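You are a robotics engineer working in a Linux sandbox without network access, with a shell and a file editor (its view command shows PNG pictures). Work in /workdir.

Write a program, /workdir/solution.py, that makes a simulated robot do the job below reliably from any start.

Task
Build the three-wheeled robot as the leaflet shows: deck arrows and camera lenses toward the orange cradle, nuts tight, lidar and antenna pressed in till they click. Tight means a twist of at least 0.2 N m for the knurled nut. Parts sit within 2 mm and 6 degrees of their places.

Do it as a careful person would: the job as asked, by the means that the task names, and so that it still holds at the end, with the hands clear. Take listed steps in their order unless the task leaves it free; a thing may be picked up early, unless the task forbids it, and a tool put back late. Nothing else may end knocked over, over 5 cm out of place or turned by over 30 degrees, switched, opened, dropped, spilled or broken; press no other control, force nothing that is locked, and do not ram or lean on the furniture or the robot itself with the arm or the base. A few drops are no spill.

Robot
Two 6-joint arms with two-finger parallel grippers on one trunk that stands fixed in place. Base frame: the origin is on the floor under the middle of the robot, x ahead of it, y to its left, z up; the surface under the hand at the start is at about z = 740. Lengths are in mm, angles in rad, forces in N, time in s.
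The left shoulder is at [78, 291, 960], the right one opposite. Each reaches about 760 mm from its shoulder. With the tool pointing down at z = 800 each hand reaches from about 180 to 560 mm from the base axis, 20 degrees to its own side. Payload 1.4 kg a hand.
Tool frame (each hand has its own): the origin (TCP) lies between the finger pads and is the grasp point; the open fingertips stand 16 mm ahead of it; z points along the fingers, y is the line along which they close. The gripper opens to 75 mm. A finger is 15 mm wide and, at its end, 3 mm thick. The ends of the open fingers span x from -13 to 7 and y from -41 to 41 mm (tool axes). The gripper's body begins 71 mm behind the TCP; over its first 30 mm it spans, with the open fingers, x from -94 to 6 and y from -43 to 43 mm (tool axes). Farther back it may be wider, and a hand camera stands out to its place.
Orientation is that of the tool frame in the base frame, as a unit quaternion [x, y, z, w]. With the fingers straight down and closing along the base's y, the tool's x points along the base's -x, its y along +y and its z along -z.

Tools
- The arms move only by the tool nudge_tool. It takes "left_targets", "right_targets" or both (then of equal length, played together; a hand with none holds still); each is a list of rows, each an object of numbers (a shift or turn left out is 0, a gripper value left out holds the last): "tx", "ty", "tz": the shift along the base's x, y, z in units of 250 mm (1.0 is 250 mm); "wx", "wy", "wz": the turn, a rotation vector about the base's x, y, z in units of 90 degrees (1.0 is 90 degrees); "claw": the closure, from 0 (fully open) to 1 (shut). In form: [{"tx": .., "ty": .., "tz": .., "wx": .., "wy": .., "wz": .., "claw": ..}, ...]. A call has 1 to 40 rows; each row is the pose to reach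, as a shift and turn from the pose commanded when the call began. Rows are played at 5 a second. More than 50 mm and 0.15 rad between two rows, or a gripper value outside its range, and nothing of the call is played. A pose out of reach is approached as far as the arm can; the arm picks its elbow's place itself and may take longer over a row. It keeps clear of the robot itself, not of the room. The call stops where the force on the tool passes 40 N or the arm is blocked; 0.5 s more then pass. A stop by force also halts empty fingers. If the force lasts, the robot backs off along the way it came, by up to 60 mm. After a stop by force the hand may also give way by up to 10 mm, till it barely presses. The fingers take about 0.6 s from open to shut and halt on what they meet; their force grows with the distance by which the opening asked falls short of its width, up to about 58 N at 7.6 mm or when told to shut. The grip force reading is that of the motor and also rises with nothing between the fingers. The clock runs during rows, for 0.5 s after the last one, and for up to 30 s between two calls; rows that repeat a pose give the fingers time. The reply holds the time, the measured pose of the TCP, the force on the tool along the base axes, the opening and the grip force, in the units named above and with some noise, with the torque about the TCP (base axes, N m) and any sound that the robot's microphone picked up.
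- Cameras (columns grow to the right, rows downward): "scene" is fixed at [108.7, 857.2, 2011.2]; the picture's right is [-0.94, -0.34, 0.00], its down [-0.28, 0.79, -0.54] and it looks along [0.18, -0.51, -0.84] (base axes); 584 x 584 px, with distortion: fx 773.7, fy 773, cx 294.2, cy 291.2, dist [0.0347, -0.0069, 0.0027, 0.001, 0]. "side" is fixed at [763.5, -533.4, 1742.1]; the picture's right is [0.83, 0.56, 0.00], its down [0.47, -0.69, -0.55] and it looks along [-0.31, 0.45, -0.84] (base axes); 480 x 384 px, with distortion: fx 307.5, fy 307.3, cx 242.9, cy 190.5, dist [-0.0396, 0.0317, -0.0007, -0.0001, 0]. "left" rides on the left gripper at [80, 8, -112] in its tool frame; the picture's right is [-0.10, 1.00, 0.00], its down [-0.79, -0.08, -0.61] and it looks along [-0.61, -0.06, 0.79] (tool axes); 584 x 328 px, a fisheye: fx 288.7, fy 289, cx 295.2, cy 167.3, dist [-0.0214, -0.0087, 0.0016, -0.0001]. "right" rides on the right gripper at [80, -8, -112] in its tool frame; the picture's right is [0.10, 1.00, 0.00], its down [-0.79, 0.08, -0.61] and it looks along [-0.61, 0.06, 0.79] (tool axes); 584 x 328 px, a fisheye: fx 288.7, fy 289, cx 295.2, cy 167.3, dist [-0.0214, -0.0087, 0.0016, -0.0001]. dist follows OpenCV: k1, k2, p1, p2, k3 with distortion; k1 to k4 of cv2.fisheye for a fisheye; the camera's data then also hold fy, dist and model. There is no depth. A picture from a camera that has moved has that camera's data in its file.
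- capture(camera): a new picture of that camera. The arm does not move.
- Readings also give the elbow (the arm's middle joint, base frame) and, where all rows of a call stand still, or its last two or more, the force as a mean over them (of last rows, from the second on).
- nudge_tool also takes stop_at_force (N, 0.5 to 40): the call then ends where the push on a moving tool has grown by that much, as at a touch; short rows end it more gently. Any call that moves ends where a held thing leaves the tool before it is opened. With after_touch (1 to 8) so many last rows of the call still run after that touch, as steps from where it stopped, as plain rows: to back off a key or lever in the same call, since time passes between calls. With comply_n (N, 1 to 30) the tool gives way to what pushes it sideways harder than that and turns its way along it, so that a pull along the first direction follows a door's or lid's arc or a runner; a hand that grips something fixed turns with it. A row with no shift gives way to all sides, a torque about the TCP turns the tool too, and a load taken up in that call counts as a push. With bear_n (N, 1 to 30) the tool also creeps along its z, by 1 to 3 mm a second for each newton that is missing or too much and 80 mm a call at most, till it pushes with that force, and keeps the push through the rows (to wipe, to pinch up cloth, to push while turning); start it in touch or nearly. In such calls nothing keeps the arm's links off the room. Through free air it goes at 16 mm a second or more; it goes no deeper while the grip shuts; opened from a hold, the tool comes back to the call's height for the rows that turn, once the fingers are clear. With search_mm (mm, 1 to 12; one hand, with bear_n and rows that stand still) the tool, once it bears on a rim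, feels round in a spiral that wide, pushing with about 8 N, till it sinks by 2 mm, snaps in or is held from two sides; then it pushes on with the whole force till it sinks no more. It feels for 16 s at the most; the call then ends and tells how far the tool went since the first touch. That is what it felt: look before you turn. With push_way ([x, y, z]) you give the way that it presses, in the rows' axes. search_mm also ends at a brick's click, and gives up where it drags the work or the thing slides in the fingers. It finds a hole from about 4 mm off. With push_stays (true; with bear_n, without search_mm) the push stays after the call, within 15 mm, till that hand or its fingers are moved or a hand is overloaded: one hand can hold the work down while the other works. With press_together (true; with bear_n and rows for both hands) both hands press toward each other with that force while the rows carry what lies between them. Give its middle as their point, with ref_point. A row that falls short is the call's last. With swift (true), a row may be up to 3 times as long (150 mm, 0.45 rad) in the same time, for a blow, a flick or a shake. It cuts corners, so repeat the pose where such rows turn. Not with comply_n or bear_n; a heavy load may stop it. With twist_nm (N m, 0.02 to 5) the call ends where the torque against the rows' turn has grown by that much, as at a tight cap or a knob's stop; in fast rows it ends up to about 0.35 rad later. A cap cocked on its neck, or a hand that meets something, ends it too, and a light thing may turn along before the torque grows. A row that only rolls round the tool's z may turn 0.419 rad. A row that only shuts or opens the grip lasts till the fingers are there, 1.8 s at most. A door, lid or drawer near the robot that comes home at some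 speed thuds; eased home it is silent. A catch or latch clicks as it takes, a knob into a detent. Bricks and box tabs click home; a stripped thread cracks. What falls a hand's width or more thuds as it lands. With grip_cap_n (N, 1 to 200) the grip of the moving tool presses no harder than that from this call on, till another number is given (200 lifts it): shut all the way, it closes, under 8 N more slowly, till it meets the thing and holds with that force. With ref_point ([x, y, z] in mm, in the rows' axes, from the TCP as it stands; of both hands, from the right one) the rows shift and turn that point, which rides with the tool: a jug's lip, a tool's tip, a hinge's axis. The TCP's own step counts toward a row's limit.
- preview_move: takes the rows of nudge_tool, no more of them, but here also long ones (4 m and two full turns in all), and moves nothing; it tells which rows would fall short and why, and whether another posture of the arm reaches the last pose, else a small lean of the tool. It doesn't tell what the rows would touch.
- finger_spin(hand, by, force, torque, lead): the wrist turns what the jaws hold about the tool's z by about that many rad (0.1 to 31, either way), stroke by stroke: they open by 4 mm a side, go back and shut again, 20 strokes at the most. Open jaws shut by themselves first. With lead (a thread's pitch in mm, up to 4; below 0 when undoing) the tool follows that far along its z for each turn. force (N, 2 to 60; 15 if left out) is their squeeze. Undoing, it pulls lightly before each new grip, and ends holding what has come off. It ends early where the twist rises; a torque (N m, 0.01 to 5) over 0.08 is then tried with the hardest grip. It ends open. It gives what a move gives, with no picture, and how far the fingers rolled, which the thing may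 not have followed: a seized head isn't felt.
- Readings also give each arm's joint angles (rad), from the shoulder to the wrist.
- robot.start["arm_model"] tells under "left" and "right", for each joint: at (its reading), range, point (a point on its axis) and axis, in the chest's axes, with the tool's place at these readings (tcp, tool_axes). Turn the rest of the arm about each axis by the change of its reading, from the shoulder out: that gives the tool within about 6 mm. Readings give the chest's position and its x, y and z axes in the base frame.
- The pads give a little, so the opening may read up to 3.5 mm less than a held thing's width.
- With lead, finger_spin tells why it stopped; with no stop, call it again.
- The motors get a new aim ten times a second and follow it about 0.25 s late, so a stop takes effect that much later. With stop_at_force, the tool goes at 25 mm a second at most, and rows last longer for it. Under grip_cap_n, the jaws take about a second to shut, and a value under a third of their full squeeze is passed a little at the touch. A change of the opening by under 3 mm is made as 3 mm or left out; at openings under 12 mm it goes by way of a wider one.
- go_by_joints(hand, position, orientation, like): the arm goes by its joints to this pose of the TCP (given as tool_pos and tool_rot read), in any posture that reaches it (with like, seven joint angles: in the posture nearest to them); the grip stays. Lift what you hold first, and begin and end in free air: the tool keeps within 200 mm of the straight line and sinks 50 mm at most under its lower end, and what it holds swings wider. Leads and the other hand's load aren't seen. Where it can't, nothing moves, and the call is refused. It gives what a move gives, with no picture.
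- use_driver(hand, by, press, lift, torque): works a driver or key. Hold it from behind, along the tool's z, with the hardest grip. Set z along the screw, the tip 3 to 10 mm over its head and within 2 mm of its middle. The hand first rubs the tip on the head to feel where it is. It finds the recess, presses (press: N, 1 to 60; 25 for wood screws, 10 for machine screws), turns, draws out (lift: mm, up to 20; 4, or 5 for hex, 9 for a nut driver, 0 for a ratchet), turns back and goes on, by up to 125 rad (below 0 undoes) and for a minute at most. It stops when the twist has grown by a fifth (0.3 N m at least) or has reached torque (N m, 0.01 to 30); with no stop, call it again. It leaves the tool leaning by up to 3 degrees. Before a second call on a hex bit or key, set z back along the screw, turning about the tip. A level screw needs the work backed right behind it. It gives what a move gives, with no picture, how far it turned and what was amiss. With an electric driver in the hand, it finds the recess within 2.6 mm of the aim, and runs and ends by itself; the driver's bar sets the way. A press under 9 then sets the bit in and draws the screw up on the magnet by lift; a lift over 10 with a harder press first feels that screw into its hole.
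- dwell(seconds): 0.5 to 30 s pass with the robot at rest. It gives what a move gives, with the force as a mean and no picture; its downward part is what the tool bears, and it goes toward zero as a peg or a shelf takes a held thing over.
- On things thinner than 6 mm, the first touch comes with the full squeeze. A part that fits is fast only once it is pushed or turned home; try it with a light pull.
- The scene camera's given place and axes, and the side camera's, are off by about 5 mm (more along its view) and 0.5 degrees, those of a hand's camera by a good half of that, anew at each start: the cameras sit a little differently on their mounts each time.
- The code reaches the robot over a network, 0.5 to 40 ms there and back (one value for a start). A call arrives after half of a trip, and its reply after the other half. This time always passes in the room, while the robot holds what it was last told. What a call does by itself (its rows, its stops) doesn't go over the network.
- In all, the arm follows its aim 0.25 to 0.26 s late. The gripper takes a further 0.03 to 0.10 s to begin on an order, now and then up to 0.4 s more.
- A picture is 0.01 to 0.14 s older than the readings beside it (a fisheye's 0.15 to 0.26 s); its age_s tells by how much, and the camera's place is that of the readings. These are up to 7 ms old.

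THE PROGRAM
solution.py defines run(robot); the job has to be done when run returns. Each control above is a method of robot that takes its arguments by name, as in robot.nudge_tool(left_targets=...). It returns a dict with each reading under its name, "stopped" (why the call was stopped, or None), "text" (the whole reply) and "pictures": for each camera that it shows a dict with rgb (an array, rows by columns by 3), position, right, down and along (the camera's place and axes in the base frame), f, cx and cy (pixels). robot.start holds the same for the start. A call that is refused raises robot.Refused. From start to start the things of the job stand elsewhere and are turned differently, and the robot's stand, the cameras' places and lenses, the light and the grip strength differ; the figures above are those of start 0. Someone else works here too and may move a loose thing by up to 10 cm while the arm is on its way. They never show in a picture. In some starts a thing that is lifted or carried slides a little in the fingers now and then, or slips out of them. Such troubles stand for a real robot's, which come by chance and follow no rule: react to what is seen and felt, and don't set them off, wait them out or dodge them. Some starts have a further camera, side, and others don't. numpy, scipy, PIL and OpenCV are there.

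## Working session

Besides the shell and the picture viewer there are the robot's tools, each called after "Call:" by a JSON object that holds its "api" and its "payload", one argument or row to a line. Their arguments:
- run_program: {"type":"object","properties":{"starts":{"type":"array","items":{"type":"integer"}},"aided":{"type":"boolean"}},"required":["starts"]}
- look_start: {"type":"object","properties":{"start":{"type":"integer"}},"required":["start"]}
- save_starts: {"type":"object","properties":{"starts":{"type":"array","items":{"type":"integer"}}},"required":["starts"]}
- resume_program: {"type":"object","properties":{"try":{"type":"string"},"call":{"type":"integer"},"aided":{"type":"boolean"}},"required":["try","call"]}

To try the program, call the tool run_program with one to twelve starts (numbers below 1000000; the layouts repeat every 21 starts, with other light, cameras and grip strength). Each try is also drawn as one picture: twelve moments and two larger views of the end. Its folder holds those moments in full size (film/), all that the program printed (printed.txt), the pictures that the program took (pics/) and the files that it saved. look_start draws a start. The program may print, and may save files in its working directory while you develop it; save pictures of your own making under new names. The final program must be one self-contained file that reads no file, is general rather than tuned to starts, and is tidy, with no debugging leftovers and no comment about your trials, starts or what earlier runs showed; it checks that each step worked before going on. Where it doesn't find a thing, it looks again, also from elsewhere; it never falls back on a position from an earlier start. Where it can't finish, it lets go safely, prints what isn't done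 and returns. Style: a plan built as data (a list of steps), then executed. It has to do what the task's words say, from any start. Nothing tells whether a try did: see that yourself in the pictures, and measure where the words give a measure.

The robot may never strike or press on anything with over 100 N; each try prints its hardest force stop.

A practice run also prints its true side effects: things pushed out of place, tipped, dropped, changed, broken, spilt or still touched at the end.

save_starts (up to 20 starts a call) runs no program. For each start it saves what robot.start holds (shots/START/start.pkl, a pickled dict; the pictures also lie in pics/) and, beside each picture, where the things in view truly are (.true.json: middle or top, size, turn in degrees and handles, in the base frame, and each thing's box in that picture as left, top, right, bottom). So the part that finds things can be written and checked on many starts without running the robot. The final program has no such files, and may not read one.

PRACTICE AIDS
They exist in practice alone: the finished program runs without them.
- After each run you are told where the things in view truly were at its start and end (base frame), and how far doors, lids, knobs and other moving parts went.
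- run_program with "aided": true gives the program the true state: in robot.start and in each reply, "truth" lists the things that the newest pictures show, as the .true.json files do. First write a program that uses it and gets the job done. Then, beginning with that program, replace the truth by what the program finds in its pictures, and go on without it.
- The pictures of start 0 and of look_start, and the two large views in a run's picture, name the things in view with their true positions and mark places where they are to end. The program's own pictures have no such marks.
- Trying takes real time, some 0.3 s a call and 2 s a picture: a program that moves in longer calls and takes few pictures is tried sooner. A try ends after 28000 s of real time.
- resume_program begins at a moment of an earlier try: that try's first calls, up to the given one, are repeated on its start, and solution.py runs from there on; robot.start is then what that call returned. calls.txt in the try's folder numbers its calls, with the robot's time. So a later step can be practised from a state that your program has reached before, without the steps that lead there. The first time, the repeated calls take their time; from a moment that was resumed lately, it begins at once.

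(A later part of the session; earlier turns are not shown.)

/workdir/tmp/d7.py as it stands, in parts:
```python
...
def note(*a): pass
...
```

```bash
cd /workdir && grep -c "#dbg\|note(" solution.py; sed -n 1238,1662p solution.py
```

```text
0
# ---------------------------------------------------------------- moving the arms

OPEN, SHUT = 75.0, 1.0
BEND = radians(14)  # The most by which the elbow follows in one row.
STIFFNESS = np.array([80.0, 80, 80, 10, 10, 10])
# How far the joints trail their aims: against their motion, then for each N m of load against their motion and at rest.
DRAG = radians([0.36, 0.29, 0.2, 0.78, 0.78, 0.78])
LOADED_DRAG = radians([0, 0.14, 0.18, 0.55, 1.1, 0])
DROOP = radians([0, -0.03, -0.05, -0.27, -0.86, 0])
SCATTER = radians([0.06, 0.15, 0.12, 0.15, 0.12, 0.12])


class Trouble(Exception):
    """Something did not go as meant; the step may be tried again."""


def backed(tools, distance):
    """The tool poses drawn back as nearly straight up as the open fingers can without sweeping sideways."""
    closing = tools[..., :3, 1]
    return pose(at=distance * unit(UP - closing * closing[..., 2:])) @ tools


class Friction:
    """Learns how far an arm's joints trail their aims: factors on drag and droop, and the weight in the hand."""

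    def __init__(self, hand):
        self.hand, self.factors = hand, np.r_[np.ones(12), 0]
        self.cov = np.diag(np.repeat([0.15, 0.5, 0], [6, 6, 1]) ** 2)

    def terms(self, joints, ways):
        load, lift = gravity_load(self.hand, joints), jacobian(self.hand, joints, tool_at(self.hand, joints)[:3, 3])[2]
        return np.c_[np.diag(ways * (DRAG + LOADED_DRAG * abs(load))), np.diag(DROOP * load), lift / 1000 / STIFFNESS]

    def lag(self, joints, ways=0):
        return self.terms(joints, ways) @ self.factors

    def weigh(self, weight):
        self.factors[-1], self.cov[-1], self.cov[:, -1] = weight, 0, 0
        self.cov[-1, -1] = (0.5 * weight) ** 2

    def learn(self, joints, ways, lag):
        """Takes in the lags after a slow move. Folding the arm hardly moves the tool, and is followed loosely."""
        moved, folding = ways != 0, radians([0, 0.35, -0.8, 0.65, 0, 0])
        terms = self.terms(joints, ways)[moved]
        noise = (np.diag(1.7 * SCATTER) ** 2 + np.outer(folding, folding))[moved][:, moved]
        surprise = np.clip(lag[moved] - terms @ self.factors, -0.025, 0.025)
        gain = self.cov @ terms.T @ np.linalg.inv(terms @ self.cov @ terms.T + noise)
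        self.factors += gain @ surprise
        self.cov += np.diag(np.repeat([0.015, 0.05, 0], [6, 6, 1]) ** 2) - gain @ terms @ self.cov


class Arm:
    """Drives one arm by its joints. Friction makes each joint trail its aim, so the aim leads by as much."""

    def __init__(self, rig, hand):
        self.rig, self.sight, self.hand = rig, rig.sight, hand
        self.aim, self.friction, self.stopped = self.reading, Friction(hand), False

    @property
    def reading(self):
        return self.sight.postures[self.hand].joints

    @property
    def joints(self):
        return self.sight.joints(self.hand)

    @property
    def tool(self):
        return self.sight.tool(self.hand)

    @property
    def opening(self):
        return self.sight.openings[self.hand]

    @property
    def load(self):
        return next((body for body in self.sight.bodies if body.hand == self.hand), None)

    def read(self, name):
        return self.rig.reply[f"{self.hand}_{name}"]

    def joints_for(self, tools):
        return joints_for(self.hand, inverse(self.sight.stand(self.hand)) @ tools, self.sight.longer(self.hand))

    def tool_at(self, joints):
        return self.sight.stand(self.hand) @ tool_at(self.hand, joints, self.sight.longer(self.hand))

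    def jacobian(self, point):
        stand, longer = self.sight.stand(self.hand), self.sight.longer(self.hand)
        return twist_axes(stand) @ jacobian(self.hand, self.joints, carry(inverse(stand), point), longer)

    def give(self, point):
        """How far the aims have to lead for each newton with which this point is to push down."""
        return -self.jacobian(point)[2] / 1000 / STIFFNESS

    def outward(self, point):
        return unit((point - arm_base(self.hand)) * (1, 1, 0))

    def room(self, joints):
        """How far each joint is from its limits, the elbow also from full stretch."""
        read = joints - self.sight.belief.values[self.hand, "zero"]
        room = np.minimum(np.minimum(read, joints) - JOINT_LOW, JOINT_HIGH - np.maximum(read, joints))
        room[..., 2] = np.minimum(room[..., 2], read[..., 2] - 0.42)
        return room

    def strain(self, joints):
        """A cost for postures near the joints' limits or at full stretch; infinite beyond."""
        room = self.room(joints)
        cost = (np.maximum(0.3 - room, 0) ** 2).sum(-1) * 15
        return np.where((room > 0.07).all(-1), cost, np.inf)

    def balls(self, joints, opening=None, loaded=True):
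        """The balls of hand, load and arm at these postures."""
        local = hand_balls(self.hand, self.opening if opening is None else opening)
        if loaded and self.load:
            shape = self.load.shape
            skin = carry(self.sight.belief.values[self.load], shape.skin[:int(20 + 2 * shape.radius)])
            local = np.vstack([local, np.c_[skin, np.full(len(skin), 3)]])
        links = link_balls(self.hand, joints)
        links[..., :3] = carry(self.sight.stand(self.hand), links[..., :3])
        return np.concatenate([placed(self.tool_at(joints), local), links], -2)

    def play(self, rows, openings, **options):
        """Plays rows of aims, and the openings given by row. A stop puts the aims of both arms where the arms are."""
        rows = np.clip(rows, np.maximum(JOINT_LOW + 0.01, (-9, -9, 0.33, -9, -9, -9)), JOINT_HIGH - 0.01)
        for first in range(0, len(rows), 40):
            start, targets = tool_at(self.hand, self.aim), []
            for row, self.aim in enumerate(rows[first:first + 40], first):
                twist = twist_between(start, tool_at(self.hand, self.aim)) / np.repeat([250, np.pi / 2], 3)
                targets.append(dict(zip(("tx", "ty", "tz", "wx", "wy", "wz"), twist.tolist())))
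                if openings.get(row) is not None:
                    targets[-1]["claw"] = float(np.clip(1 - openings[row] / OPEN, 0, 1))
            reply = self.rig.take_in(self.rig.robot.nudge_tool(**{self.hand + "_targets": targets}, **options))
            short = [key for key in reply if "out of reach" in key]
            if reply["stopped"] or short:
                trailing = 0 if reply["stopped"] else self.sight.postures[self.hand].factors[self.hand, "play"]
                other = self.rig.other(self)
                self.aim, self.stopped = self.reading + self.friction.lag(self.joints, trailing), True
                other.aim, other.stopped = other.reading if reply["stopped"] else other.aim, True
                raise Trouble(f"the {self.hand} arm was stopped: {reply['stopped'] or short[0]}")

    def send(self, aims, pace=47, opening=None):
        """Plays these aims at this pace, in mm a row. The fingers move from half way on."""
        rows, last = [], self.aim
        for aim in aims:
            tools = tool_at(self.hand, np.linspace(last, aim, 9))
            speed = 8 * norm([twist_between(a, b).reshape(2, 3) for a, b in zip(tools, tools[1:])], axis=2).max(0)
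            count = int(max(speed[0] / pace, speed[1] / min(0.14, pace / 150), abs(aim - last)[2] / BEND)) + 1
            rows += list(np.linspace(last, aim, count + 1)[1:])
            last = aim
        rows += [last] * (pace > 20)
        self.play(rows, {max(len(rows) - 2, 0) // 2: opening})

    def lead(self, path):
        """Aims that take the true joints along the path, and the way that each joint goes last."""
        play = self.sight.postures[self.hand].factors[self.hand, "play"]
        last, lag, ways, aims = self.joints, self.aim - self.reading, np.zeros(6), []
        for goal in path:
            moving = abs(goal - last) > 2e-4
            ways, play = (np.where(moving, np.sign(goal - last), old) for old in (ways, play))
            wanted = np.where(moving, self.friction.lag(goal, ways), lag)
            if not aims:
                turning = np.where(moving, self.friction.lag(last, ways), lag) - lag
                aims += [self.aim + 0.85 * turning] * bool((abs(turning) > 0.007).any())
            aims.append(goal - self.sight.joint_error(self.sight.factors(self.hand, goal, play)) + wanted)
            last, lag = goal, wanted
        return aims, ways

    def follow(self, path, pace=47, touching=False, opening=None, push=0):
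        """Moves the true joints along the path; slowly in free air, this also teaches how much they trail."""
        before, (aims, ways) = self.reading, self.lead(path)
        self.send(np.array(aims + aims[-1:]) + push, pace, opening)
        if pace <= 20 and not touching:
            self.friction.learn(self.joints, ways * ((self.reading - before) * ways > 0.002), self.aim - self.reading)

    def swing(self, path, opening):
        """Sets the fingers and goes along the path at a posture a row, aiming wide of the bends that the arm cuts."""
        aims = self.lead([*(path[1:-1] - 0.55 * np.diff(path, 2, axis=0)), path[-1]])[0]
        self.play([*aims, aims[-1]], {0: opening}, swift=True)

    def line(self, goal, step=12):
        """Joint angles along the straight way to this pose of the tool."""
        start = self.tool
        twist = twist_between(start, goal)
        count = int(max(norm(twist[:3]) / step, norm(twist[3:]) / 0.1)) + 1
        path = self.joints_for(np.array([twisted(start, twist * (k + 1) / count) for k in range(count)]))
        if not np.isfinite(path).all():
            raise Trouble(f"the {self.hand} arm does not reach that far")
        return path

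    def rise(self, height, pace=20):
        """Draws the hand back by this much, or as far as it reaches."""
        path = self.joints_for((shift(z=np.linspace(0, height, 8)[1:]) @ self.tool) if self.load
                               else np.array([backed(self.tool, part * height / 7) for part in range(1, 8)]))
        reached = (self.room(path) > 0.03).all(1)
        by_shoulder = [] if reached.all() else [self.joints - (0, height / 500, 0, 0, 0, 0)]
        self.follow([*path[reached], *by_shoulder], pace)

    def settle(self, goal, weights, tries, touching=False, usable=range(6)):
        """Brings the tool so near the goal that the weighted twist is under 1, moving as few joints as will do."""
        for _ in range(tries):
            miss = weights @ twist_between(self.tool, goal)
            if norm(miss) < 1:
                return True
            slopes = weights @ self.jacobian(self.tool[:3, 3])
            choices = []
            subsets = (itertools.combinations(usable, count + 1) for count in range(len(usable)))
            for chosen in map(list, itertools.chain(*subsets)):
                step, part = np.zeros(6), slopes[:, chosen]
                step[chosen] = np.linalg.solve(part.T @ part + 30 * np.eye(len(chosen)), part.T @ miss)
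                choices.append((norm(miss - slopes @ step) ** 2 + norm(part * SCATTER[chosen]) ** 2, step))
            self.follow([self.joints + min(choices, key=lambda choice: choice[0])[1]], 10, touching)
        return norm(weights @ twist_between(self.tool, goal)) < 1

    def relax(self):
        """Puts each aim in the middle of its joint's dead band, so that the hand stays put when it lets go."""
        self.send([self.reading + self.friction.lag(self.joints)], pace=15)

    def reset(self):
        """Makes the aim known again after a stop, by sending the arm to where it is."""
        if self.stopped:
            robot, aim = self.rig.robot, self.reading
            place, rotation, angles = (list(self.read(name)) for name in ("tool_pos", "tool_rot", "joint angles"))
            with suppress(robot.Refused):
                self.rig.take_in(robot.go_by_joints(hand=self.hand, position=place, orientation=rotation, like=angles))
                self.aim, self.stopped = aim, False

    def grip(self, opening):
        self.play([self.aim] * 2, {0: opening})


class Rig:
    """The robot: its readings, its cameras and its two arms."""

    def __init__(self, robot):
        self.robot, self.sight, self.clicks, self.floor = robot, Sight(), 0, BENCH + 140
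        self.troubles = Trouble, robot.Refused, ValueError, LookupError
        self.take_in(robot.start)
        self.arms = {hand: Arm(self, hand) for hand in HANDS}
        self.fixed_cameras = [camera for camera in ("scene", "side") if camera in robot.start["pictures"]]

    def take_in(self, reply):
        """Reads the joints, made finer by the tool's pose, which is rounded less."""
        for hand in HANDS:
            read, side = reply[hand + "_joint angles"], SIDE[hand]
            joints = np.array([side * read[0], read[1], read[3], read[4], side * (read[5] - np.pi / 2), side * read[6]])
            tool = pose(Rotation.from_quat(reply[hand + "_tool_rot"]).as_matrix(), reply[hand + "_tool_pos"])
            weights = 1 / np.repeat([0.14, 0.001], 3)
            slopes = jacobian(hand, joints, tool[:3, 3]) * weights[:, None]
            miss = twist_between(tool_at(hand, joints), tool) * weights
            joints += np.linalg.solve(slopes.T @ slopes + np.eye(6) / 0.0004 ** 2, slopes.T @ miss)
            self.sight.read(hand, joints, reply[hand + "_gripper_width"])
        self.reply, self.still = reply, False
        self.clicks += "snap" in reply["text"] or "click" in reply["text"]
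        return reply

    def rest(self):
        """Lets the joints come to rest."""
        if not self.still:
            self.take_in(self.robot.dwell(seconds=0.5))
            self.still = True

    def capture(self, camera):
        self.rest()
        return self.sight.take(camera, self.robot.capture(camera=camera)["pictures"][camera])

    def other(self, arm):
        return next(other for other in self.arms.values() if other is not arm)


# ---------------------------------------------------------------- room to move

FAR = 45.0
PARKED = {hand: np.array([-0.45 * SIDE[hand], -0.15, 1.75, 1.2, 0, 0]) for hand in HANDS}


class Space:
    """What one arm must keep clear of: the bench, the bodies that it does not hold, and further balls."""

    def __init__(self, arm, skip=(), balls=np.zeros((0, 4))):
        self.arm, self.balls, self.things = arm, balls, []
        for body in arm.sight.bodies:
            if body.hand != arm.hand and body not in skip:
                frame = arm.sight.where(body)
                corners = carry(frame, body.shape.corners)
                self.things.append((body.shape, inverse(frame), corners.min(0) - FAR, corners.max(0) + FAR))

    @classmethod
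    def beside(cls, arm, postures=None, skip=()):
        """The space that the other arm leaves, where it is and where it is going to be."""
        other = arm.rig.other(arm)
        balls = other.balls(np.array([other.joints, *([] if postures is None else postures)]), loaded=False)
        coarse = np.concatenate([balls[:, :-11:9], balls[:, -11:]], 1)
        return cls(arm, skip, coarse.reshape(-1, 4) + (0, 0, 0, 14 if postures is None else 32))

    def gaps(self, balls, floor=None):
        """How far each ball is from everything, up to FAR."""
        flat = balls.reshape(-1, 4).astype(np.float32)
        middles, radii = flat[:, :3], flat[:, 3]
        gaps = np.minimum(middles[:, 2] - radii - (floor or self.arm.rig.floor), FAR)
        lows, highs = (middles - radii[:, None]).T.copy(), (middles + radii[:, None]).T.copy()
        lowest, highest = lows.min(1), highs.max(1)

        def within(low, high):
            if (lowest > high).any() or (highest < low).any():
                return []
            return np.flatnonzero(((highs > low[:, None]) & (lows < high[:, None])).all(0))

        for shape, back, low, high in self.things:
            near = within(low, high)
            if len(near):
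                gaps[near] = np.minimum(gaps[near], shape.distance(carry(back, middles[near])) - radii[near])
        if len(self.balls):
            reach = self.balls[:, 3:] + FAR
            near = within((self.balls[:, :3] - reach).min(0), (self.balls[:, :3] + reach).max(0))
            if len(near):
                apart = (cdist(middles[near], self.balls[:, :3]) - self.balls[:, 3]).min(1)
                gaps[near] = np.minimum(gaps[near], apart - radii[near])
        return gaps.reshape(balls.shape[:-1])

    def clearance(self, postures, opening=None, loaded=True):
        """The least gap at each posture. The robot guards its trunk by the aims, so these keep off it too."""
        arm = self.arm
        gaps = self.gaps(arm.balls(postures, opening, loaded)).min(-1)
        aimed = tool_at(arm.hand, postures + arm.reading - arm.joints)
        near = aimed[:, 0, 3] < 350
        if near.any():
            balls = placed(aimed[near], hand_balls(arm.hand, arm.opening if opening is None else opening)[::-3])
            trunk = SHAPES["trunk"].distance(balls[..., :3].reshape(-1, 3)).reshape(len(balls), -1) - balls[..., 3]
            gaps[near] = np.minimum(gaps[near], trunk.min(1) - 12)
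        return gaps

    def route(self, goal, opening=None, wanted=22):
        """Joint angles from here to the goal, straight or by way of higher postures."""
        arm, random = self.arm, self.arm.sight.random
        start = arm.joints
        ends = self.clearance(np.array([start, goal]), opening)

        def raised(joints, height):
            higher = arm.joints_for(shift(z=height) @ arm.tool_at(joints))
            return higher if np.isfinite(arm.strain(higher)) else joints - (0, height / 450, 0, 0, 0, 0)

        def drawn_in(joints, share):
            return joints + share * (np.r_[joints[0], PARKED[arm.hand][1:4], joints[4:]] - joints)

        ways = [[], *([raised(start, a), raised(goal, b)] for a, b in
                      ((50, 50), (100, 50), (50, 100), (100, 100), (160, 100), (100, 160), (160, 160), (220, 220)))]
        ways += [[raised(start, height), drawn_in(start, share), drawn_in(goal, share), raised(goal, height)]
                 for share in (0.6, 1) for height in (50, 120)]
        ways += [[start + (aside, -0.1, 0, 0, 0, 0), drawn_in(start, 0.7) + (aside, 0, 0, 0, 0, 0), raised(goal, 100)]
                 for aside in (-0.25, 0.25)]
        ways += [[raised(start, random.uniform(0, 120)),
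                  drawn_in((start + goal) / 2, random.random()) + random.normal(0, 0.3, 6),
                  raised(goal, random.uniform(0, 120))] for _ in range(25)]
        best, best_lack = None, np.inf
        for way in ways:
            if way and not np.isfinite(arm.strain(np.array(way))[1:-1]).all():
                continue
            corners = np.array([start, *way, goal])
            counts = (abs(np.diff(corners, axis=0)) @ (550, 550, 400, 250, 170, 110) / 25).astype(int) + 1
            path = np.vstack([np.linspace(a, b, n + 1)[1:] for a, b, n in zip(corners, corners[1:], counts)])
            places = arm.tool_at(np.vstack([start, path]))[:, :3, 3]
            run = np.cumsum(norm(np.diff(places, axis=0), axis=1))
            needed = np.minimum(wanted, np.minimum(ends[0] + 0.25 * run, ends[1] + 0.25 * (run[-1] - run)) - 2)
            lack = (needed - self.clearance(path, opening)).max()
            if lack < best_lack:
                best, best_lack = corners[1:], lack
            if lack <= 0:
                break
        if best_lack > 0.45 * wanted:
            raise Trouble(f"the {arm.hand} arm finds no way")
        return best

    def viewpoint(self, target, near, far, slope, unlike=(), roll=None, wanted=24):
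        """A posture whose camera sees the target from about this slope, and from another side than these directions."""
        arm, count = self.arm, 4000
        low, high = np.array([(-25, -25, -45, -100, 19, -16), (25, 62, 45, 100, 29, 16)])
        heading, tilt, side, rolled, up, across = radians(arm.sight.random.uniform(low, high, (count, 6))).T
        heading += np.arctan2(*(target - arm_base(arm.hand))[1::-1])
        tools = turn("z", heading) @ turn("y", np.pi - tilt) @ turn("x", side) @ turn("z", rolled)
        ways = (tools @ turn("y", -up) @ turn("x", across))[:, :3, 2]
        distance = arm.sight.random.uniform(near, far, count)
        tools[:, :3, 3] = target - ways * distance[:, None] - tools[:, :3, :3] @ (80, -8 * SIDE[arm.hand], -112)
        postures = arm.joints_for(tools)
        cost = (arm.strain(postures) + distance / 120 + 0.2 * norm(postures - arm.joints, axis=1)
                + ((np.arcsin(-ways[:, 2]) - radians(slope)) / 0.35) ** 2)
        cost += sum(3 * (ways @ other) ** 2 for other in unlike)
        cost += 0 if roll is None else 4 * (postures[:, 5] - roll) ** 2
        order, best, least = np.argsort(cost)[:np.isfinite(cost).sum()], None, np.inf
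        for first in range(0, min(len(order), 1200), 60):
            chunk = order[first:first + 60]
            if cost[chunk[0]] > least:
                break
            lines = target - ways[chunk, None] * np.linspace(45, distance[chunk], 14).T[..., None]
            hidden = self.gaps(np.concatenate([lines, np.full(lines.shape[:2] + (1,), 6)], -1), BENCH).min(1) < 0
            total = np.where(self.clearance(postures[chunk]) > wanted, cost[chunk] + 4 * hidden, np.inf)
            if total.min() < least:
                best, least = chunk[total.argmin()], total.min()
        if best is None:
            raise Trouble(f"the {arm.hand} hand finds no place to look from")
        return postures[best]


def park(arm):
    arm.reset()
    if abs(arm.joints - PARKED[arm.hand]).max() > 0.1:
        arm.follow(Space.beside(arm).route(PARKED[arm.hand]))


def travel(arm, goal, opening=None):
    """Takes the arm to this posture; the other one makes way if need be."""
    if not np.isfinite(goal).all():
        raise Trouble(f"the {arm.hand} arm does not reach that far")
    arm.reset()
    other, path, widest = arm.rig.other(arm), None, max(arm.opening, opening or 0)
    if Space.beside(other, goal[None]).clearance(other.joints[None])[0] > 20:
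        with suppress(Trouble):
            path = Space.beside(arm).route(goal, widest)
    if path is None:
        park(other)
        path = Space.beside(arm).route(goal, widest)
    arm.follow(path, opening=opening)


# ---------------------------------------------------------------- looking
```

Call:
{"api": "run_program", "payload": {
  "starts": [316,317,319,320,322,324,325,326,328,334]
}}

```text
start 316: the program ran to its end; ended at 2419 s after 1496 calls; force stops 0; side effects: none; picture: runs/047_start316/film.png
truly, at the start (base frame, mm): drive unit middle [398.0, 478.0, 761.0], turned -109.0 degrees; drive unit middle [331.0, 258.0, 761.0], turned 105.0 degrees; drive unit middle [354.0, 69.0, 761.0], turned 111.0 degrees; short spacer middle [379.0, -290.0, 755.0], turned 103.0 degrees; short spacer middle [449.0, -526.0, 755.0], turned 94.0 degrees; short spacer middle [448.0, -144.0, 755.0], turned 166.0 degrees; long spacer middle [384.0, -61.0, 765.0], turned 72.0 degrees; long spacer middle [445.0, -477.0, 765.0], turned -46.0 degrees; long spacer middle [380.0, -208.0, 765.0], turned 178.0 degrees; lower deck middle [624.0, 243.0, 760.0], turned 180.0 degrees; upper deck middle [570.0, -205.0, 761.0], turned -90.0 degrees; robot battery middle [594.0, 485.0, 755.0], turned -121.0 degrees; robot computer middle [724.0, 411.0, 751.0], turned -70.0 degrees; stereo camera middle [424.0, -402.0, 754.0], turned 61.0 degrees; knurled nut middle [338.0, -82.0, 748.0], turned -121.0 degrees; knurled nut middle [430.0, -307.0, 748.0], turned 172.0 degrees
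truly, at the end (base frame, mm): drive unit middle [563.0, 92.0, 785.0], turned 59.0 degrees; drive unit middle [561.0, -34.0, 785.0], turned -60.0 degrees; drive unit middle [454.0, 29.0, 785.0], turned 180.0 degrees; short spacer middle [493.0, 86.0, 785.0], turned 172.0 degrees; short spacer middle [493.0, -29.0, 785.0], turned 95.0 degrees; short spacer middle [592.0, 28.0, 785.0], turned 168.0 degrees; long spacer middle [592.0, 29.0, 829.0], turned 9.0 degrees; long spacer middle [492.0, -28.0, 829.0], turned 38.0 degrees; long spacer middle [493.0, 86.0, 829.0], turned 174.0 degrees; lower deck middle [526.0, 29.0, 809.0], turned -90.0 degrees; upper deck middle [526.0, 29.0, 863.0], turned -90.0 degrees; robot battery middle [534.0, 29.0, 819.0], turned 91.0 degrees; robot computer middle [474.0, 29.0, 815.0], turned -90.0 degrees; stereo camera middle [468.0, 29.0, 872.0], turned -91.0 degrees; knurled nut middle [592.0, 29.0, 867.0], turned -84.0 degrees; knurled nut middle [493.0, 86.0, 867.0], turned 107.0 degrees
Trying again: the nut does not get tight.
Trying again: the fingers do not get down beside the lidar.
The robot is built.

start 317: the program ran to its end; ended at 1902 s after 1123 calls; force stops 0; side effects: none; picture: runs/047_start317/film.png
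truly, at the start (base frame, mm): drive unit middle [418.0, 382.0, 761.0], turned 97.0 degrees; drive unit middle [391.0, 255.0, 771.0], turned 180.0 degrees; drive unit middle [391.0, 170.0, 771.0], turned 180.0 degrees; short spacer middle [387.0, 82.0, 755.0], turned -48.0 degrees; short spacer middle [341.0, -39.0, 755.0], turned -141.0 degrees; short spacer middle [708.0, -329.0, 755.0], turned -174.0 degrees; long spacer middle [334.0, -497.0, 765.0], turned 86.0 degrees; long spacer middle [762.0, -376.0, 765.0], turned 68.0 degrees; long spacer middle [341.0, -166.0, 771.0], turned -147.0 degrees; lower deck middle [555.0, 227.0, 760.0], turned -9.0 degrees; upper deck middle [570.0, -255.0, 761.0], turned -90.0 degrees; robot battery middle [530.0, 408.0, 755.0], turned -180.0 degrees; robot computer middle [727.0, 384.0, 751.0], turned -175.0 degrees; stereo camera middle [428.0, -419.0, 754.0], turned 138.0 degrees; knurled nut middle [411.0, -214.0, 748.0], turned -76.0 degrees; knurled nut middle [692.0, -116.0, 748.0], turned -118.0 degrees
truly, at the end (base frame, mm): drive unit middle [563.0, 41.0, 785.0], turned 58.0 degrees; drive unit middle [559.0, -84.0, 785.0], turned -62.0 degrees; drive unit middle [452.0, -17.0, 785.0], turned 178.0 degrees; short spacer middle [591.0, -23.0, 785.0], turned -68.0 degrees; short spacer middle [495.0, 39.0, 785.0], turned 91.0 degrees; short spacer middle [490.0, -76.0, 785.0], turned -162.0 degrees; long spacer middle [490.0, -76.0, 829.0], turned 53.0 degrees; long spacer middle [494.0, 38.0, 829.0], turned 126.0 degrees; long spacer middle [591.0, -23.0, 829.0], turned -99.0 degrees; lower deck middle [525.0, -20.0, 809.0], turned -92.0 degrees; upper deck middle [525.0, -21.0, 863.0], turned -92.0 degrees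; robot battery middle [533.0, -20.0, 820.0], turned 88.0 degrees; robot computer middle [473.0, -18.0, 815.0], turned 87.0 degrees; stereo camera middle [467.0, -18.0, 872.0], turned -93.0 degrees; knurled nut middle [494.0, 38.0, 867.0], turned 2.0 degrees; knurled nut middle [591.0, -23.0, 867.0], turned -135.0 degrees
The robot is built.

start 319: the program ran to its end; ended at 1896 s after 1122 calls; force stops 0; side effects: none; picture: runs/047_start319/film.png
truly, at the start (base frame, mm): drive unit middle [363.0, 390.0, 761.0], turned 154.0 degrees; drive unit middle [292.0, 208.0, 767.0], turned 175.0 degrees; drive unit middle [271.0, 70.0, 761.0], turned 101.0 degrees; short spacer middle [386.0, 61.0, 755.0], turned -102.0 degrees; short spacer middle [333.0, -16.0, 755.0], turned 57.0 degrees; short spacer middle [407.0, -340.0, 755.0], turned -28.0 degrees; long spacer middle [342.0, -214.0, 765.0], turned -4.0 degrees; long spacer middle [331.0, -174.0, 765.0], turned 42.0 degrees; long spacer middle [261.0, -267.0, 747.0], turned -76.0 degrees; lower deck middle [520.0, 165.0, 760.0], turned -90.0 degrees; upper deck middle [551.0, -329.0, 761.0], turned -89.0 degrees; robot battery middle [623.0, 432.0, 755.0], turned 53.0 degrees; robot computer middle [740.0, 309.0, 751.0], turned -80.0 degrees; stereo camera middle [416.0, -576.0, 754.0], turned 46.0 degrees; knurled nut middle [349.0, -409.0, 748.0], turned 110.0 degrees; knurled nut middle [406.0, -467.0, 748.0], turned 37.0 degrees
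truly, at the end (base frame, mm): drive unit middle [512.0, -8.0, 785.0], turned 59.0 degrees; drive unit middle [510.0, -133.0, 785.0], turned -61.0 degrees; drive unit middle [402.0, -70.0, 785.0], turned 180.0 degrees; short spacer middle [442.0, -13.0, 785.0], turned 75.0 degrees; short spacer middle [441.0, -128.0, 785.0], turned 143.0 degrees; long spacer middle [442.0, -13.0, 829.0], turned 27.0 degrees; long spacer middle [540.0, -71.0, 829.0], turned 126.0 degrees; long spacer middle [441.0, -127.0, 829.0], turned -55.0 degrees; lower deck middle [475.0, -70.0, 809.0], turned -91.0 degrees; upper deck middle [474.0, -71.0, 863.0], turned -91.0 degrees; robot battery middle [483.0, -70.0, 820.0], turned -90.0 degrees; robot computer middle [423.0, -70.0, 815.0], turned -90.0 degrees; stereo camera middle [416.0, -69.0, 872.0], turned -91.0 degrees; knurled nut middle [442.0, -13.0, 867.0], turned 50.0 degrees; knurled nut middle [441.0, -127.0, 867.0], turned -27.0 degrees; knurled nut middle [540.0, -71.0, 867.0], turned -148.0 degrees
The robot is built.

start 320: the program ran to its end; ended at 1999 s after 1196 calls; force stops 0; side effects: none; picture: runs/047_start320/film.png
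truly, at the start (base frame, mm): drive unit middle [527.0, 472.0, 761.0], turned -142.0 degrees; drive unit middle [344.0, 281.0, 770.0], turned 129.0 degrees; drive unit middle [391.0, 170.0, 771.0], turned 180.0 degrees; short spacer middle [389.0, 9.0, 755.0], turned 129.0 degrees; short spacer middle [394.0, -283.0, 755.0], turned 93.0 degrees; short spacer middle [363.0, -477.0, 755.0], turned 63.0 degrees; long spacer middle [387.0, -67.0, 765.0], turned 84.0 degrees; long spacer middle [596.0, -504.0, 765.0], turned 17.0 degrees; long spacer middle [352.0, -23.0, 765.0], turned 178.0 degrees; lower deck middle [601.0, 221.0, 760.0], turned -95.0 degrees; upper deck middle [570.0, -255.0, 761.0], turned -90.0 degrees; robot battery middle [728.0, 375.0, 755.0], turned -74.0 degrees; robot computer middle [383.0, 438.0, 751.0], turned -15.0 degrees; stereo camera middle [452.0, -455.0, 754.0], turned 68.0 degrees; knurled nut middle [753.0, -381.0, 748.0], turned 69.0 degrees; knurled nut middle [419.0, -525.0, 748.0], turned 23.0 degrees
truly, at the end (base frame, mm): drive unit middle [561.0, 43.0, 785.0], turned 59.0 degrees; drive unit middle [561.0, -82.0, 785.0], turned -60.0 degrees; drive unit middle [452.0, -20.0, 785.0], turned -180.0 degrees; short spacer middle [590.0, -20.0, 785.0], turned -155.0 degrees; short spacer middle [492.0, -77.0, 785.0], turned -95.0 degrees; long spacer middle [590.0, -20.0, 829.0], turned 83.0 degrees; long spacer middle [492.0, -77.0, 829.0], turned 36.0 degrees; long spacer middle [491.0, 38.0, 829.0], turned 160.0 degrees; lower deck middle [524.0, -20.0, 809.0], turned -90.0 degrees; upper deck middle [524.0, -20.0, 863.0], turned -90.0 degrees; robot battery middle [532.0, -20.0, 820.0], turned -90.0 degrees;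 robot computer middle [473.0, -20.0, 815.0], turned -89.0 degrees; stereo camera middle [466.0, -20.0, 872.0], turned -90.0 degrees; knurled nut middle [590.0, -20.0, 867.0], turned 79.0 degrees; knurled nut middle [491.0, 37.0, 867.0], turned 93.0 degrees; knurled nut middle [491.0, -77.0, 867.0], turned -149.0 degrees
Trying again: the fingers do not get down beside the battery.
Trying again: the fingers do not get down beside the battery.
Trying again: the fingers do not get down beside the battery.
The robot is built.

start 322: the program ran to its end; ended at 2481 s after 1505 calls; force stops 0; side effects: none; picture: runs/047_start322/film.png
truly, at the start (base frame, mm): drive unit middle [535.0, 377.0, 761.0], turned -18.0 degrees; drive unit middle [391.0, 155.0, 771.0], turned 180.0 degrees; drive unit middle [391.0, 70.0, 771.0], turned 180.0 degrees; short spacer middle [372.0, -78.0, 755.0], turned 85.0 degrees; short spacer middle [450.0, -476.0, 755.0], turned -131.0 degrees; short spacer middle [416.0, -280.0, 755.0], turned -19.0 degrees; long spacer middle [394.0, -459.0, 765.0], turned 111.0 degrees; long spacer middle [417.0, -634.0, 765.0], turned -85.0 degrees; long spacer middle [570.0, -458.0, 756.0], turned 171.0 degrees; lower deck middle [603.0, 211.0, 756.0], turned 7.0 degrees; upper deck middle [570.0, -355.0, 761.0], turned -90.0 degrees; robot battery middle [363.0, -21.0, 755.0], turned -25.0 degrees; robot computer middle [435.0, 303.0, 751.0], turned 78.0 degrees; stereo camera middle [397.0, -168.0, 754.0], turned 96.0 degrees; knurled nut middle [340.0, -169.0, 748.0], turned 167.0 degrees; knurled nut middle [439.0, -535.0, 748.0], turned -120.0 degrees
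truly, at the end (base frame, mm): drive unit middle [562.0, -58.0, 785.0], turned 60.0 degrees; drive unit middle [560.0, -183.0, 785.0], turned -61.0 degrees; drive unit middle [452.0, -119.0, 785.0], turned 178.0 degrees; short spacer middle [492.0, -177.0, 785.0], turned -111.0 degrees; short spacer middle [492.0, -62.0, 785.0], turned -143.0 degrees; long spacer middle [492.0, -63.0, 829.0], turned -178.0 degrees; long spacer middle [491.0, -177.0, 829.0], turned -54.0 degrees; long spacer middle [591.0, -120.0, 829.0], turned 160.0 degrees; lower deck middle [525.0, -120.0, 809.0], turned -90.0 degrees; upper deck middle [524.0, -120.0, 863.0], turned -90.0 degrees; robot battery middle [533.0, -120.0, 820.0], turned 90.0 degrees; robot computer middle [473.0, -119.0, 815.0], turned 89.0 degrees; stereo camera middle [413.0, -413.0, 752.0], turned -166.0 degrees; knurled nut middle [492.0, -63.0, 867.0], turned 93.0 degrees; knurled nut middle [491.0, -177.0, 867.0], turned -115.0 degrees; knurled nut middle [591.0, -121.0, 867.0], turned 167.0 degrees
Trying again: the fingers do not hold the stereo camera as meant.
Trying again: the fingers do not hold the stereo camera as meant.
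Trying again: the fingers do not hold the stereo camera as meant.
Trying again: the fingers do not hold the stereo camera as meant.
Trying again: the fingers do not hold the stereo camera as meant.
Trying again: the fingers do not hold the stereo camera as meant.
Trying again: the fingers do not hold the stereo camera as meant.
Trying again: the fingers do not hold the stereo camera as meant.
Trying again: the fingers do not hold the stereo camera as meant.
Trying again: the fingers do not hold the stereo camera as meant.
Trying again: the fingers do not hold the stereo camera as meant.
Trying again: the fingers do not hold the stereo camera as meant.
Trying again: the fingers do not hold the stereo camera as meant.
Trying again: the fingers do not hold the stereo camera as meant.
Trying again: the fingers do not hold the stereo camera as meant.
Trying again: the fingers do not hold the stereo camera as meant.
Giving up: the stereo camera could not be fitted.
Not fitted: stereo camera

start 324: the program ran to its end; ended at 2286 s after 1398 calls; force stops 0; side effects: none; picture: runs/047_start324/film.png
truly, at the start (base frame, mm): drive unit middle [376.0, 290.0, 761.0], turned 81.0 degrees; drive unit middle [423.0, 463.0, 761.0], turned -3.0 degrees; drive unit middle [400.0, 82.0, 761.0], turned 175.0 degrees; short spacer middle [420.0, -66.0, 755.0], turned 163.0 degrees; short spacer middle [438.0, -337.0, 755.0], turned 173.0 degrees; short spacer middle [523.0, -336.0, 755.0], turned -42.0 degrees; long spacer middle [420.0, 16.0, 765.0], turned -125.0 degrees; long spacer middle [363.0, -14.0, 765.0], turned 17.0 degrees; long spacer middle [482.0, -362.0, 765.0], turned 52.0 degrees; lower deck middle [586.0, 269.0, 760.0], turned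 -163.0 degrees; upper deck middle [620.0, -205.0, 761.0], turned -90.0 degrees; robot battery middle [564.0, 457.0, 755.0], turned 82.0 degrees; robot computer middle [757.0, 462.0, 751.0], turned -168.0 degrees; stereo camera middle [478.0, -259.0, 754.0], turned -87.0 degrees; knurled nut middle [736.0, 122.0, 748.0], turned 138.0 degrees; knurled nut middle [496.0, -126.0, 748.0], turned 166.0 degrees
truly, at the end (base frame, mm): drive unit middle [610.0, -34.0, 785.0], turned -61.0 degrees; drive unit middle [614.0, 91.0, 785.0], turned 58.0 degrees; drive unit middle [503.0, 31.0, 785.0], turned 178.0 degrees; short spacer middle [541.0, -27.0, 785.0], turned 162.0 degrees; short spacer middle [544.0, 87.0, 785.0], turned 78.0 degrees; long spacer middle [544.0, 88.0, 829.0], turned -51.0 degrees; long spacer middle [541.0, -26.0, 829.0], turned 18.0 degrees; lower deck middle [576.0, 29.0, 809.0], turned -92.0 degrees; upper deck middle [575.0, 29.0, 863.0], turned -91.0 degrees; robot battery middle [584.0, 30.0, 819.0], turned 89.0 degrees; robot computer middle [524.0, 31.0, 815.0], turned 88.0 degrees; stereo camera middle [518.0, 31.0, 872.0], turned -91.0 degrees; knurled nut middle [541.0, -27.0, 867.0], turned 87.0 degrees; knurled nut middle [641.0, 28.0, 867.0], turned 95.0 degrees; knurled nut middle [544.0, 87.0, 867.0], turned 32.0 degrees; round lidar middle [575.0, 29.0, 886.0], turned -161.0 degrees
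Trying again: the fingers do not get down beside the nut.
Trying again: the fingers do not hold the antenna as meant.
The robot is built.

start 325: the program ran to its end; ended at 2210 s after 1352 calls; force stops 0; side effects: none; picture: runs/047_start325/film.png
truly, at the start (base frame, mm): drive unit middle [391.0, 440.0, 771.0], turned 180.0 degrees; drive unit middle [517.0, 462.0, 761.0], turned -23.0 degrees; drive unit middle [465.0, 352.0, 761.0], turned -2.0 degrees; short spacer middle [368.0, 99.0, 755.0], turned -31.0 degrees; short spacer middle [461.0, -267.0, 755.0], turned -93.0 degrees; short spacer middle [457.0, -365.0, 755.0], turned 46.0 degrees; long spacer middle [450.0, -179.0, 765.0], turned 168.0 degrees; long spacer middle [610.0, -255.0, 747.0], turned -25.0 degrees; long spacer middle [350.0, -192.0, 771.0], turned -154.0 degrees; lower deck middle [623.0, 302.0, 760.0], turned -179.0 degrees; upper deck middle [570.0, -155.0, 761.0], turned -90.0 degrees; robot battery middle [778.0, 411.0, 755.0], turned 47.0 degrees; robot computer middle [631.0, 490.0, 751.0], turned -46.0 degrees; stereo camera middle [344.0, -408.0, 754.0], turned 128.0 degrees; knurled nut middle [430.0, -73.0, 748.0], turned -48.0 degrees; knurled nut middle [446.0, -122.0, 748.0], turned -88.0 degrees
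truly, at the end (base frame, mm): drive unit middle [453.0, 82.0, 785.0], turned 178.0 degrees; drive unit middle [560.0, 16.0, 785.0], turned -61.0 degrees; drive unit middle [565.0, 141.0, 793.0], turned 58.0 degrees; short spacer middle [368.0, 99.0, 755.0], turned -31.0 degrees; short spacer middle [461.0, -267.0, 755.0], turned -93.0 degrees; short spacer middle [457.0, -365.0, 755.0], turned 46.0 degrees; long spacer middle [450.0, -179.0, 765.0], turned 168.0 degrees; long spacer middle [610.0, -255.0, 747.0], turned -25.0 degrees; long spacer middle [350.0, -192.0, 771.0], turned -154.0 degrees; lower deck middle [623.0, 302.0, 760.0], turned -179.0 degrees; upper deck middle [570.0, -155.0, 761.0], turned -90.0 degrees; robot battery middle [778.0, 411.0, 755.0], turned 47.0 degrees; robot computer middle [631.0, 490.0, 751.0], turned -46.0 degrees; stereo camera middle [344.0, -408.0, 754.0], turned 128.0 degrees; knurled nut middle [430.0, -73.0, 748.0], turned -48.0 degrees; knurled nut middle [446.0, -122.0, 748.0], turned -88.0 degrees
Trying again: the left arm was stopped: stopped in row 9 (left hand): the held thing left the tool; the commanded pose is now the measured one.
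Trying again: the left arm was stopped: stopped in row 5 (left hand): the held thing left the tool; the commanded pose is now the measured one.
Trying again: the drive unit does not sit right.
Trying again: the drive unit does not sit right.
Trying again: the drive unit was not to be seen.
Trying again: the drive unit does not sit right.
Trying again: the drive unit does not sit right.
Trying again: the drive unit does not sit right.
Trying again: the drive unit does not sit right.
Trying again: the drive unit does not sit right.
Trying again: the drive unit does not sit right.
Trying again: the drive unit does not sit right.
Trying again: the drive unit does not sit right.
Trying again: the drive unit does not sit right.
Trying again: the drive unit does not sit right.
Trying again: the drive unit does not sit right.
Giving up: the drive unit could not be fitted.
Not fitted: drive unit, short spacer, short spacer, short spacer, lower deck, computer, battery, long spacer, long spacer, long spacer, upper deck, nut, nut, nut, antenna, lidar, stereo camera

start 326: the program ran to its end; ended at 1883 s after 1124 calls; force stops 0; side effects: none; picture: runs/047_start326/film.png
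truly, at the start (base frame, mm): drive unit middle [291.0, 340.0, 771.0], turned 180.0 degrees; drive unit middle [266.0, 450.0, 761.0], turned -122.0 degrees; drive unit middle [238.0, -81.0, 761.0], turned 91.0 degrees; short spacer middle [276.0, -499.0, 755.0], turned -147.0 degrees; short spacer middle [219.0, 136.0, 755.0], turned -60.0 degrees; short spacer middle [272.0, -258.0, 755.0], turned 172.0 degrees; long spacer middle [349.0, -390.0, 765.0], turned -138.0 degrees; long spacer middle [238.0, -505.0, 765.0], turned 133.0 degrees; long spacer middle [314.0, -393.0, 765.0], turned -81.0 degrees; lower deck middle [470.0, 215.0, 760.0], turned -90.0 degrees; upper deck middle [470.0, -255.0, 761.0], turned -90.0 degrees; robot battery middle [430.0, 417.0, 755.0], turned -75.0 degrees; robot computer middle [611.0, 296.0, 751.0], turned 11.0 degrees; stereo camera middle [313.0, -193.0, 754.0], turned -166.0 degrees; knurled nut middle [336.0, -263.0, 748.0], turned 121.0 degrees; knurled nut middle [319.0, -344.0, 748.0], turned 90.0 degrees
truly, at the end (base frame, mm): drive unit middle [459.0, -84.0, 785.0], turned -62.0 degrees; drive unit middle [463.0, 42.0, 785.0], turned 58.0 degrees; drive unit middle [353.0, -18.0, 785.0], turned 177.0 degrees; short spacer middle [390.0, -76.0, 785.0], turned -125.0 degrees; short spacer middle [492.0, -23.0, 785.0], turned -134.0 degrees; short spacer middle [394.0, 38.0, 785.0], turned -53.0 degrees; long spacer middle [491.0, -23.0, 829.0], turned -101.0 degrees; long spacer middle [390.0, -76.0, 829.0], turned -147.0 degrees; long spacer middle [394.0, 38.0, 829.0], turned 63.0 degrees; lower deck middle [425.0, -19.0, 809.0], turned -92.0 degrees; upper deck middle [425.0, -21.0, 863.0], turned -92.0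 degrees; robot battery middle [433.0, -20.0, 819.0], turned -92.0 degrees; robot computer middle [374.0, -18.0, 815.0], turned -92.0 degrees; stereo camera middle [367.0, -19.0, 872.0], turned -93.0 degrees; knurled nut middle [394.0, 38.0, 867.0], turned 7.0 degrees; knurled nut middle [390.0, -76.0, 867.0], turned -159.0 degrees
Trying again: the left arm was stopped: stopped in row 10 (left hand): the held thing left the tool; the commanded pose is now the measured one.
The robot is built.

start 328: the program ran to its end; ended at 2239 s after 1267 calls; force stops 0; side effects: none; picture: runs/047_start328/film.png
truly, at the start (base frame, mm): drive unit middle [391.0, 440.0, 771.0], turned 180.0 degrees; drive unit middle [391.0, 355.0, 771.0], turned 180.0 degrees; drive unit middle [376.0, 566.0, 761.0], turned -77.0 degrees; short spacer middle [362.0, 17.0, 755.0], turned -129.0 degrees; short spacer middle [353.0, -272.0, 761.0], turned -28.0 degrees; short spacer middle [598.0, -266.0, 755.0], turned -123.0 degrees; long spacer middle [342.0, -108.0, 771.0], turned -134.0 degrees; long spacer middle [679.0, -279.0, 765.0], turned -99.0 degrees; long spacer middle [309.0, -198.0, 765.0], turned 96.0 degrees; lower deck middle [570.0, 315.0, 760.0], turned -90.0 degrees; upper deck middle [570.0, -155.0, 761.0], turned -90.0 degrees; robot battery middle [478.0, 459.0, 755.0], turned -80.0 degrees; robot computer middle [720.0, 526.0, 751.0], turned 74.0 degrees; stereo camera middle [780.0, -292.0, 754.0], turned 66.0 degrees; knurled nut middle [406.0, -240.0, 748.0], turned 175.0 degrees; knurled nut middle [374.0, 181.0, 748.0], turned -59.0 degrees
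truly, at the end (base frame, mm): drive unit middle [561.0, 16.0, 785.0], turned -61.0 degrees; drive unit middle [453.0, 80.0, 785.0], turned 179.0 degrees; drive unit middle [562.0, 142.0, 785.0], turned 59.0 degrees; short spacer middle [592.0, 78.0, 785.0], turned -120.0 degrees; short spacer middle [492.0, 22.0, 785.0], turned 100.0 degrees; short spacer middle [494.0, 137.0, 785.0], turned -44.0 degrees; long spacer middle [592.0, 79.0, 829.0], turned -100.0 degrees; long spacer middle [492.0, 22.0, 829.0], turned -63.0 degrees; long spacer middle [493.0, 136.0, 829.0], turned 97.0 degrees; lower deck middle [525.0, 79.0, 809.0], turned -90.0 degrees; upper deck middle [525.0, 80.0, 863.0], turned -91.0 degrees; robot battery middle [534.0, 79.0, 820.0], turned 90.0 degrees; robot computer middle [473.0, 80.0, 815.0], turned 90.0 degrees; stereo camera middle [468.0, 80.0, 872.0], turned -91.0 degrees; knurled nut middle [493.0, 137.0, 867.0], turned 163.0 degrees; knurled nut middle [592.0, 78.0, 867.0], turned -151.0 degrees
Trying again: the left arm was stopped: stopped in row 10 (left hand): the held thing left the tool; the commanded pose is now the measured one.
The robot is built.

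start 334: the program ran to its end; ended at 2042 s after 1227 calls; force stops 0; side effects: none; picture: runs/047_start334/film.png
truly, at the start (base frame, mm): drive unit middle [296.0, 493.0, 761.0], turned 148.0 degrees; drive unit middle [291.0, 355.0, 771.0], turned 180.0 degrees; drive unit middle [291.0, 270.0, 771.0], turned 180.0 degrees; short spacer middle [253.0, 183.0, 755.0], turned 179.0 degrees; short spacer middle [319.0, -73.0, 755.0], turned -5.0 degrees; short spacer middle [354.0, -324.0, 755.0], turned -56.0 degrees; long spacer middle [301.0, -121.0, 765.0], turned -54.0 degrees; long spacer middle [612.0, -155.0, 765.0], turned -109.0 degrees; long spacer middle [327.0, -179.0, 765.0], turned 153.0 degrees; lower deck middle [454.0, 326.0, 760.0], turned 7.0 degrees; upper deck middle [470.0, -155.0, 761.0], turned -90.0 degrees; robot battery middle [425.0, 553.0, 755.0], turned 90.0 degrees; robot computer middle [646.0, 465.0, 751.0], turned 34.0 degrees; stereo camera middle [584.0, -412.0, 754.0], turned -51.0 degrees; knurled nut middle [350.0, -249.0, 748.0], turned -177.0 degrees; knurled nut middle [295.0, -12.0, 748.0], turned -66.0 degrees
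truly, at the end (base frame, mm): drive unit middle [463.0, 142.0, 785.0], turned 58.0 degrees; drive unit middle [460.0, 16.0, 785.0], turned -62.0 degrees; drive unit middle [352.0, 83.0, 785.0], turned 178.0 degrees; short spacer middle [394.0, 139.0, 785.0], turned -115.0 degrees; short spacer middle [390.0, 24.0, 785.0], turned 141.0 degrees; long spacer middle [394.0, 139.0, 829.0], turned 148.0 degrees; long spacer middle [491.0, 78.0, 829.0], turned -44.0 degrees; long spacer middle [390.0, 24.0, 829.0], turned -165.0 degrees; lower deck middle [425.0, 80.0, 809.0], turned -92.0 degrees; upper deck middle [425.0, 80.0, 863.0], turned -92.0 degrees; robot battery middle [433.0, 80.0, 820.0], turned -92.0 degrees; robot computer middle [373.0, 82.0, 815.0], turned -92.0 degrees; stereo camera middle [367.0, 82.0, 872.0], turned -92.0 degrees; knurled nut middle [394.0, 138.0, 867.0], turned -132.0 degrees; knurled nut middle [491.0, 78.0, 867.0], turned -52.0 degrees; knurled nut middle [390.0, 24.0, 867.0], turned -116.0 degrees
Trying again: the fingers do not get down beside the short spacer.
Trying again: the nut does not get tight.
The robot is built.
```

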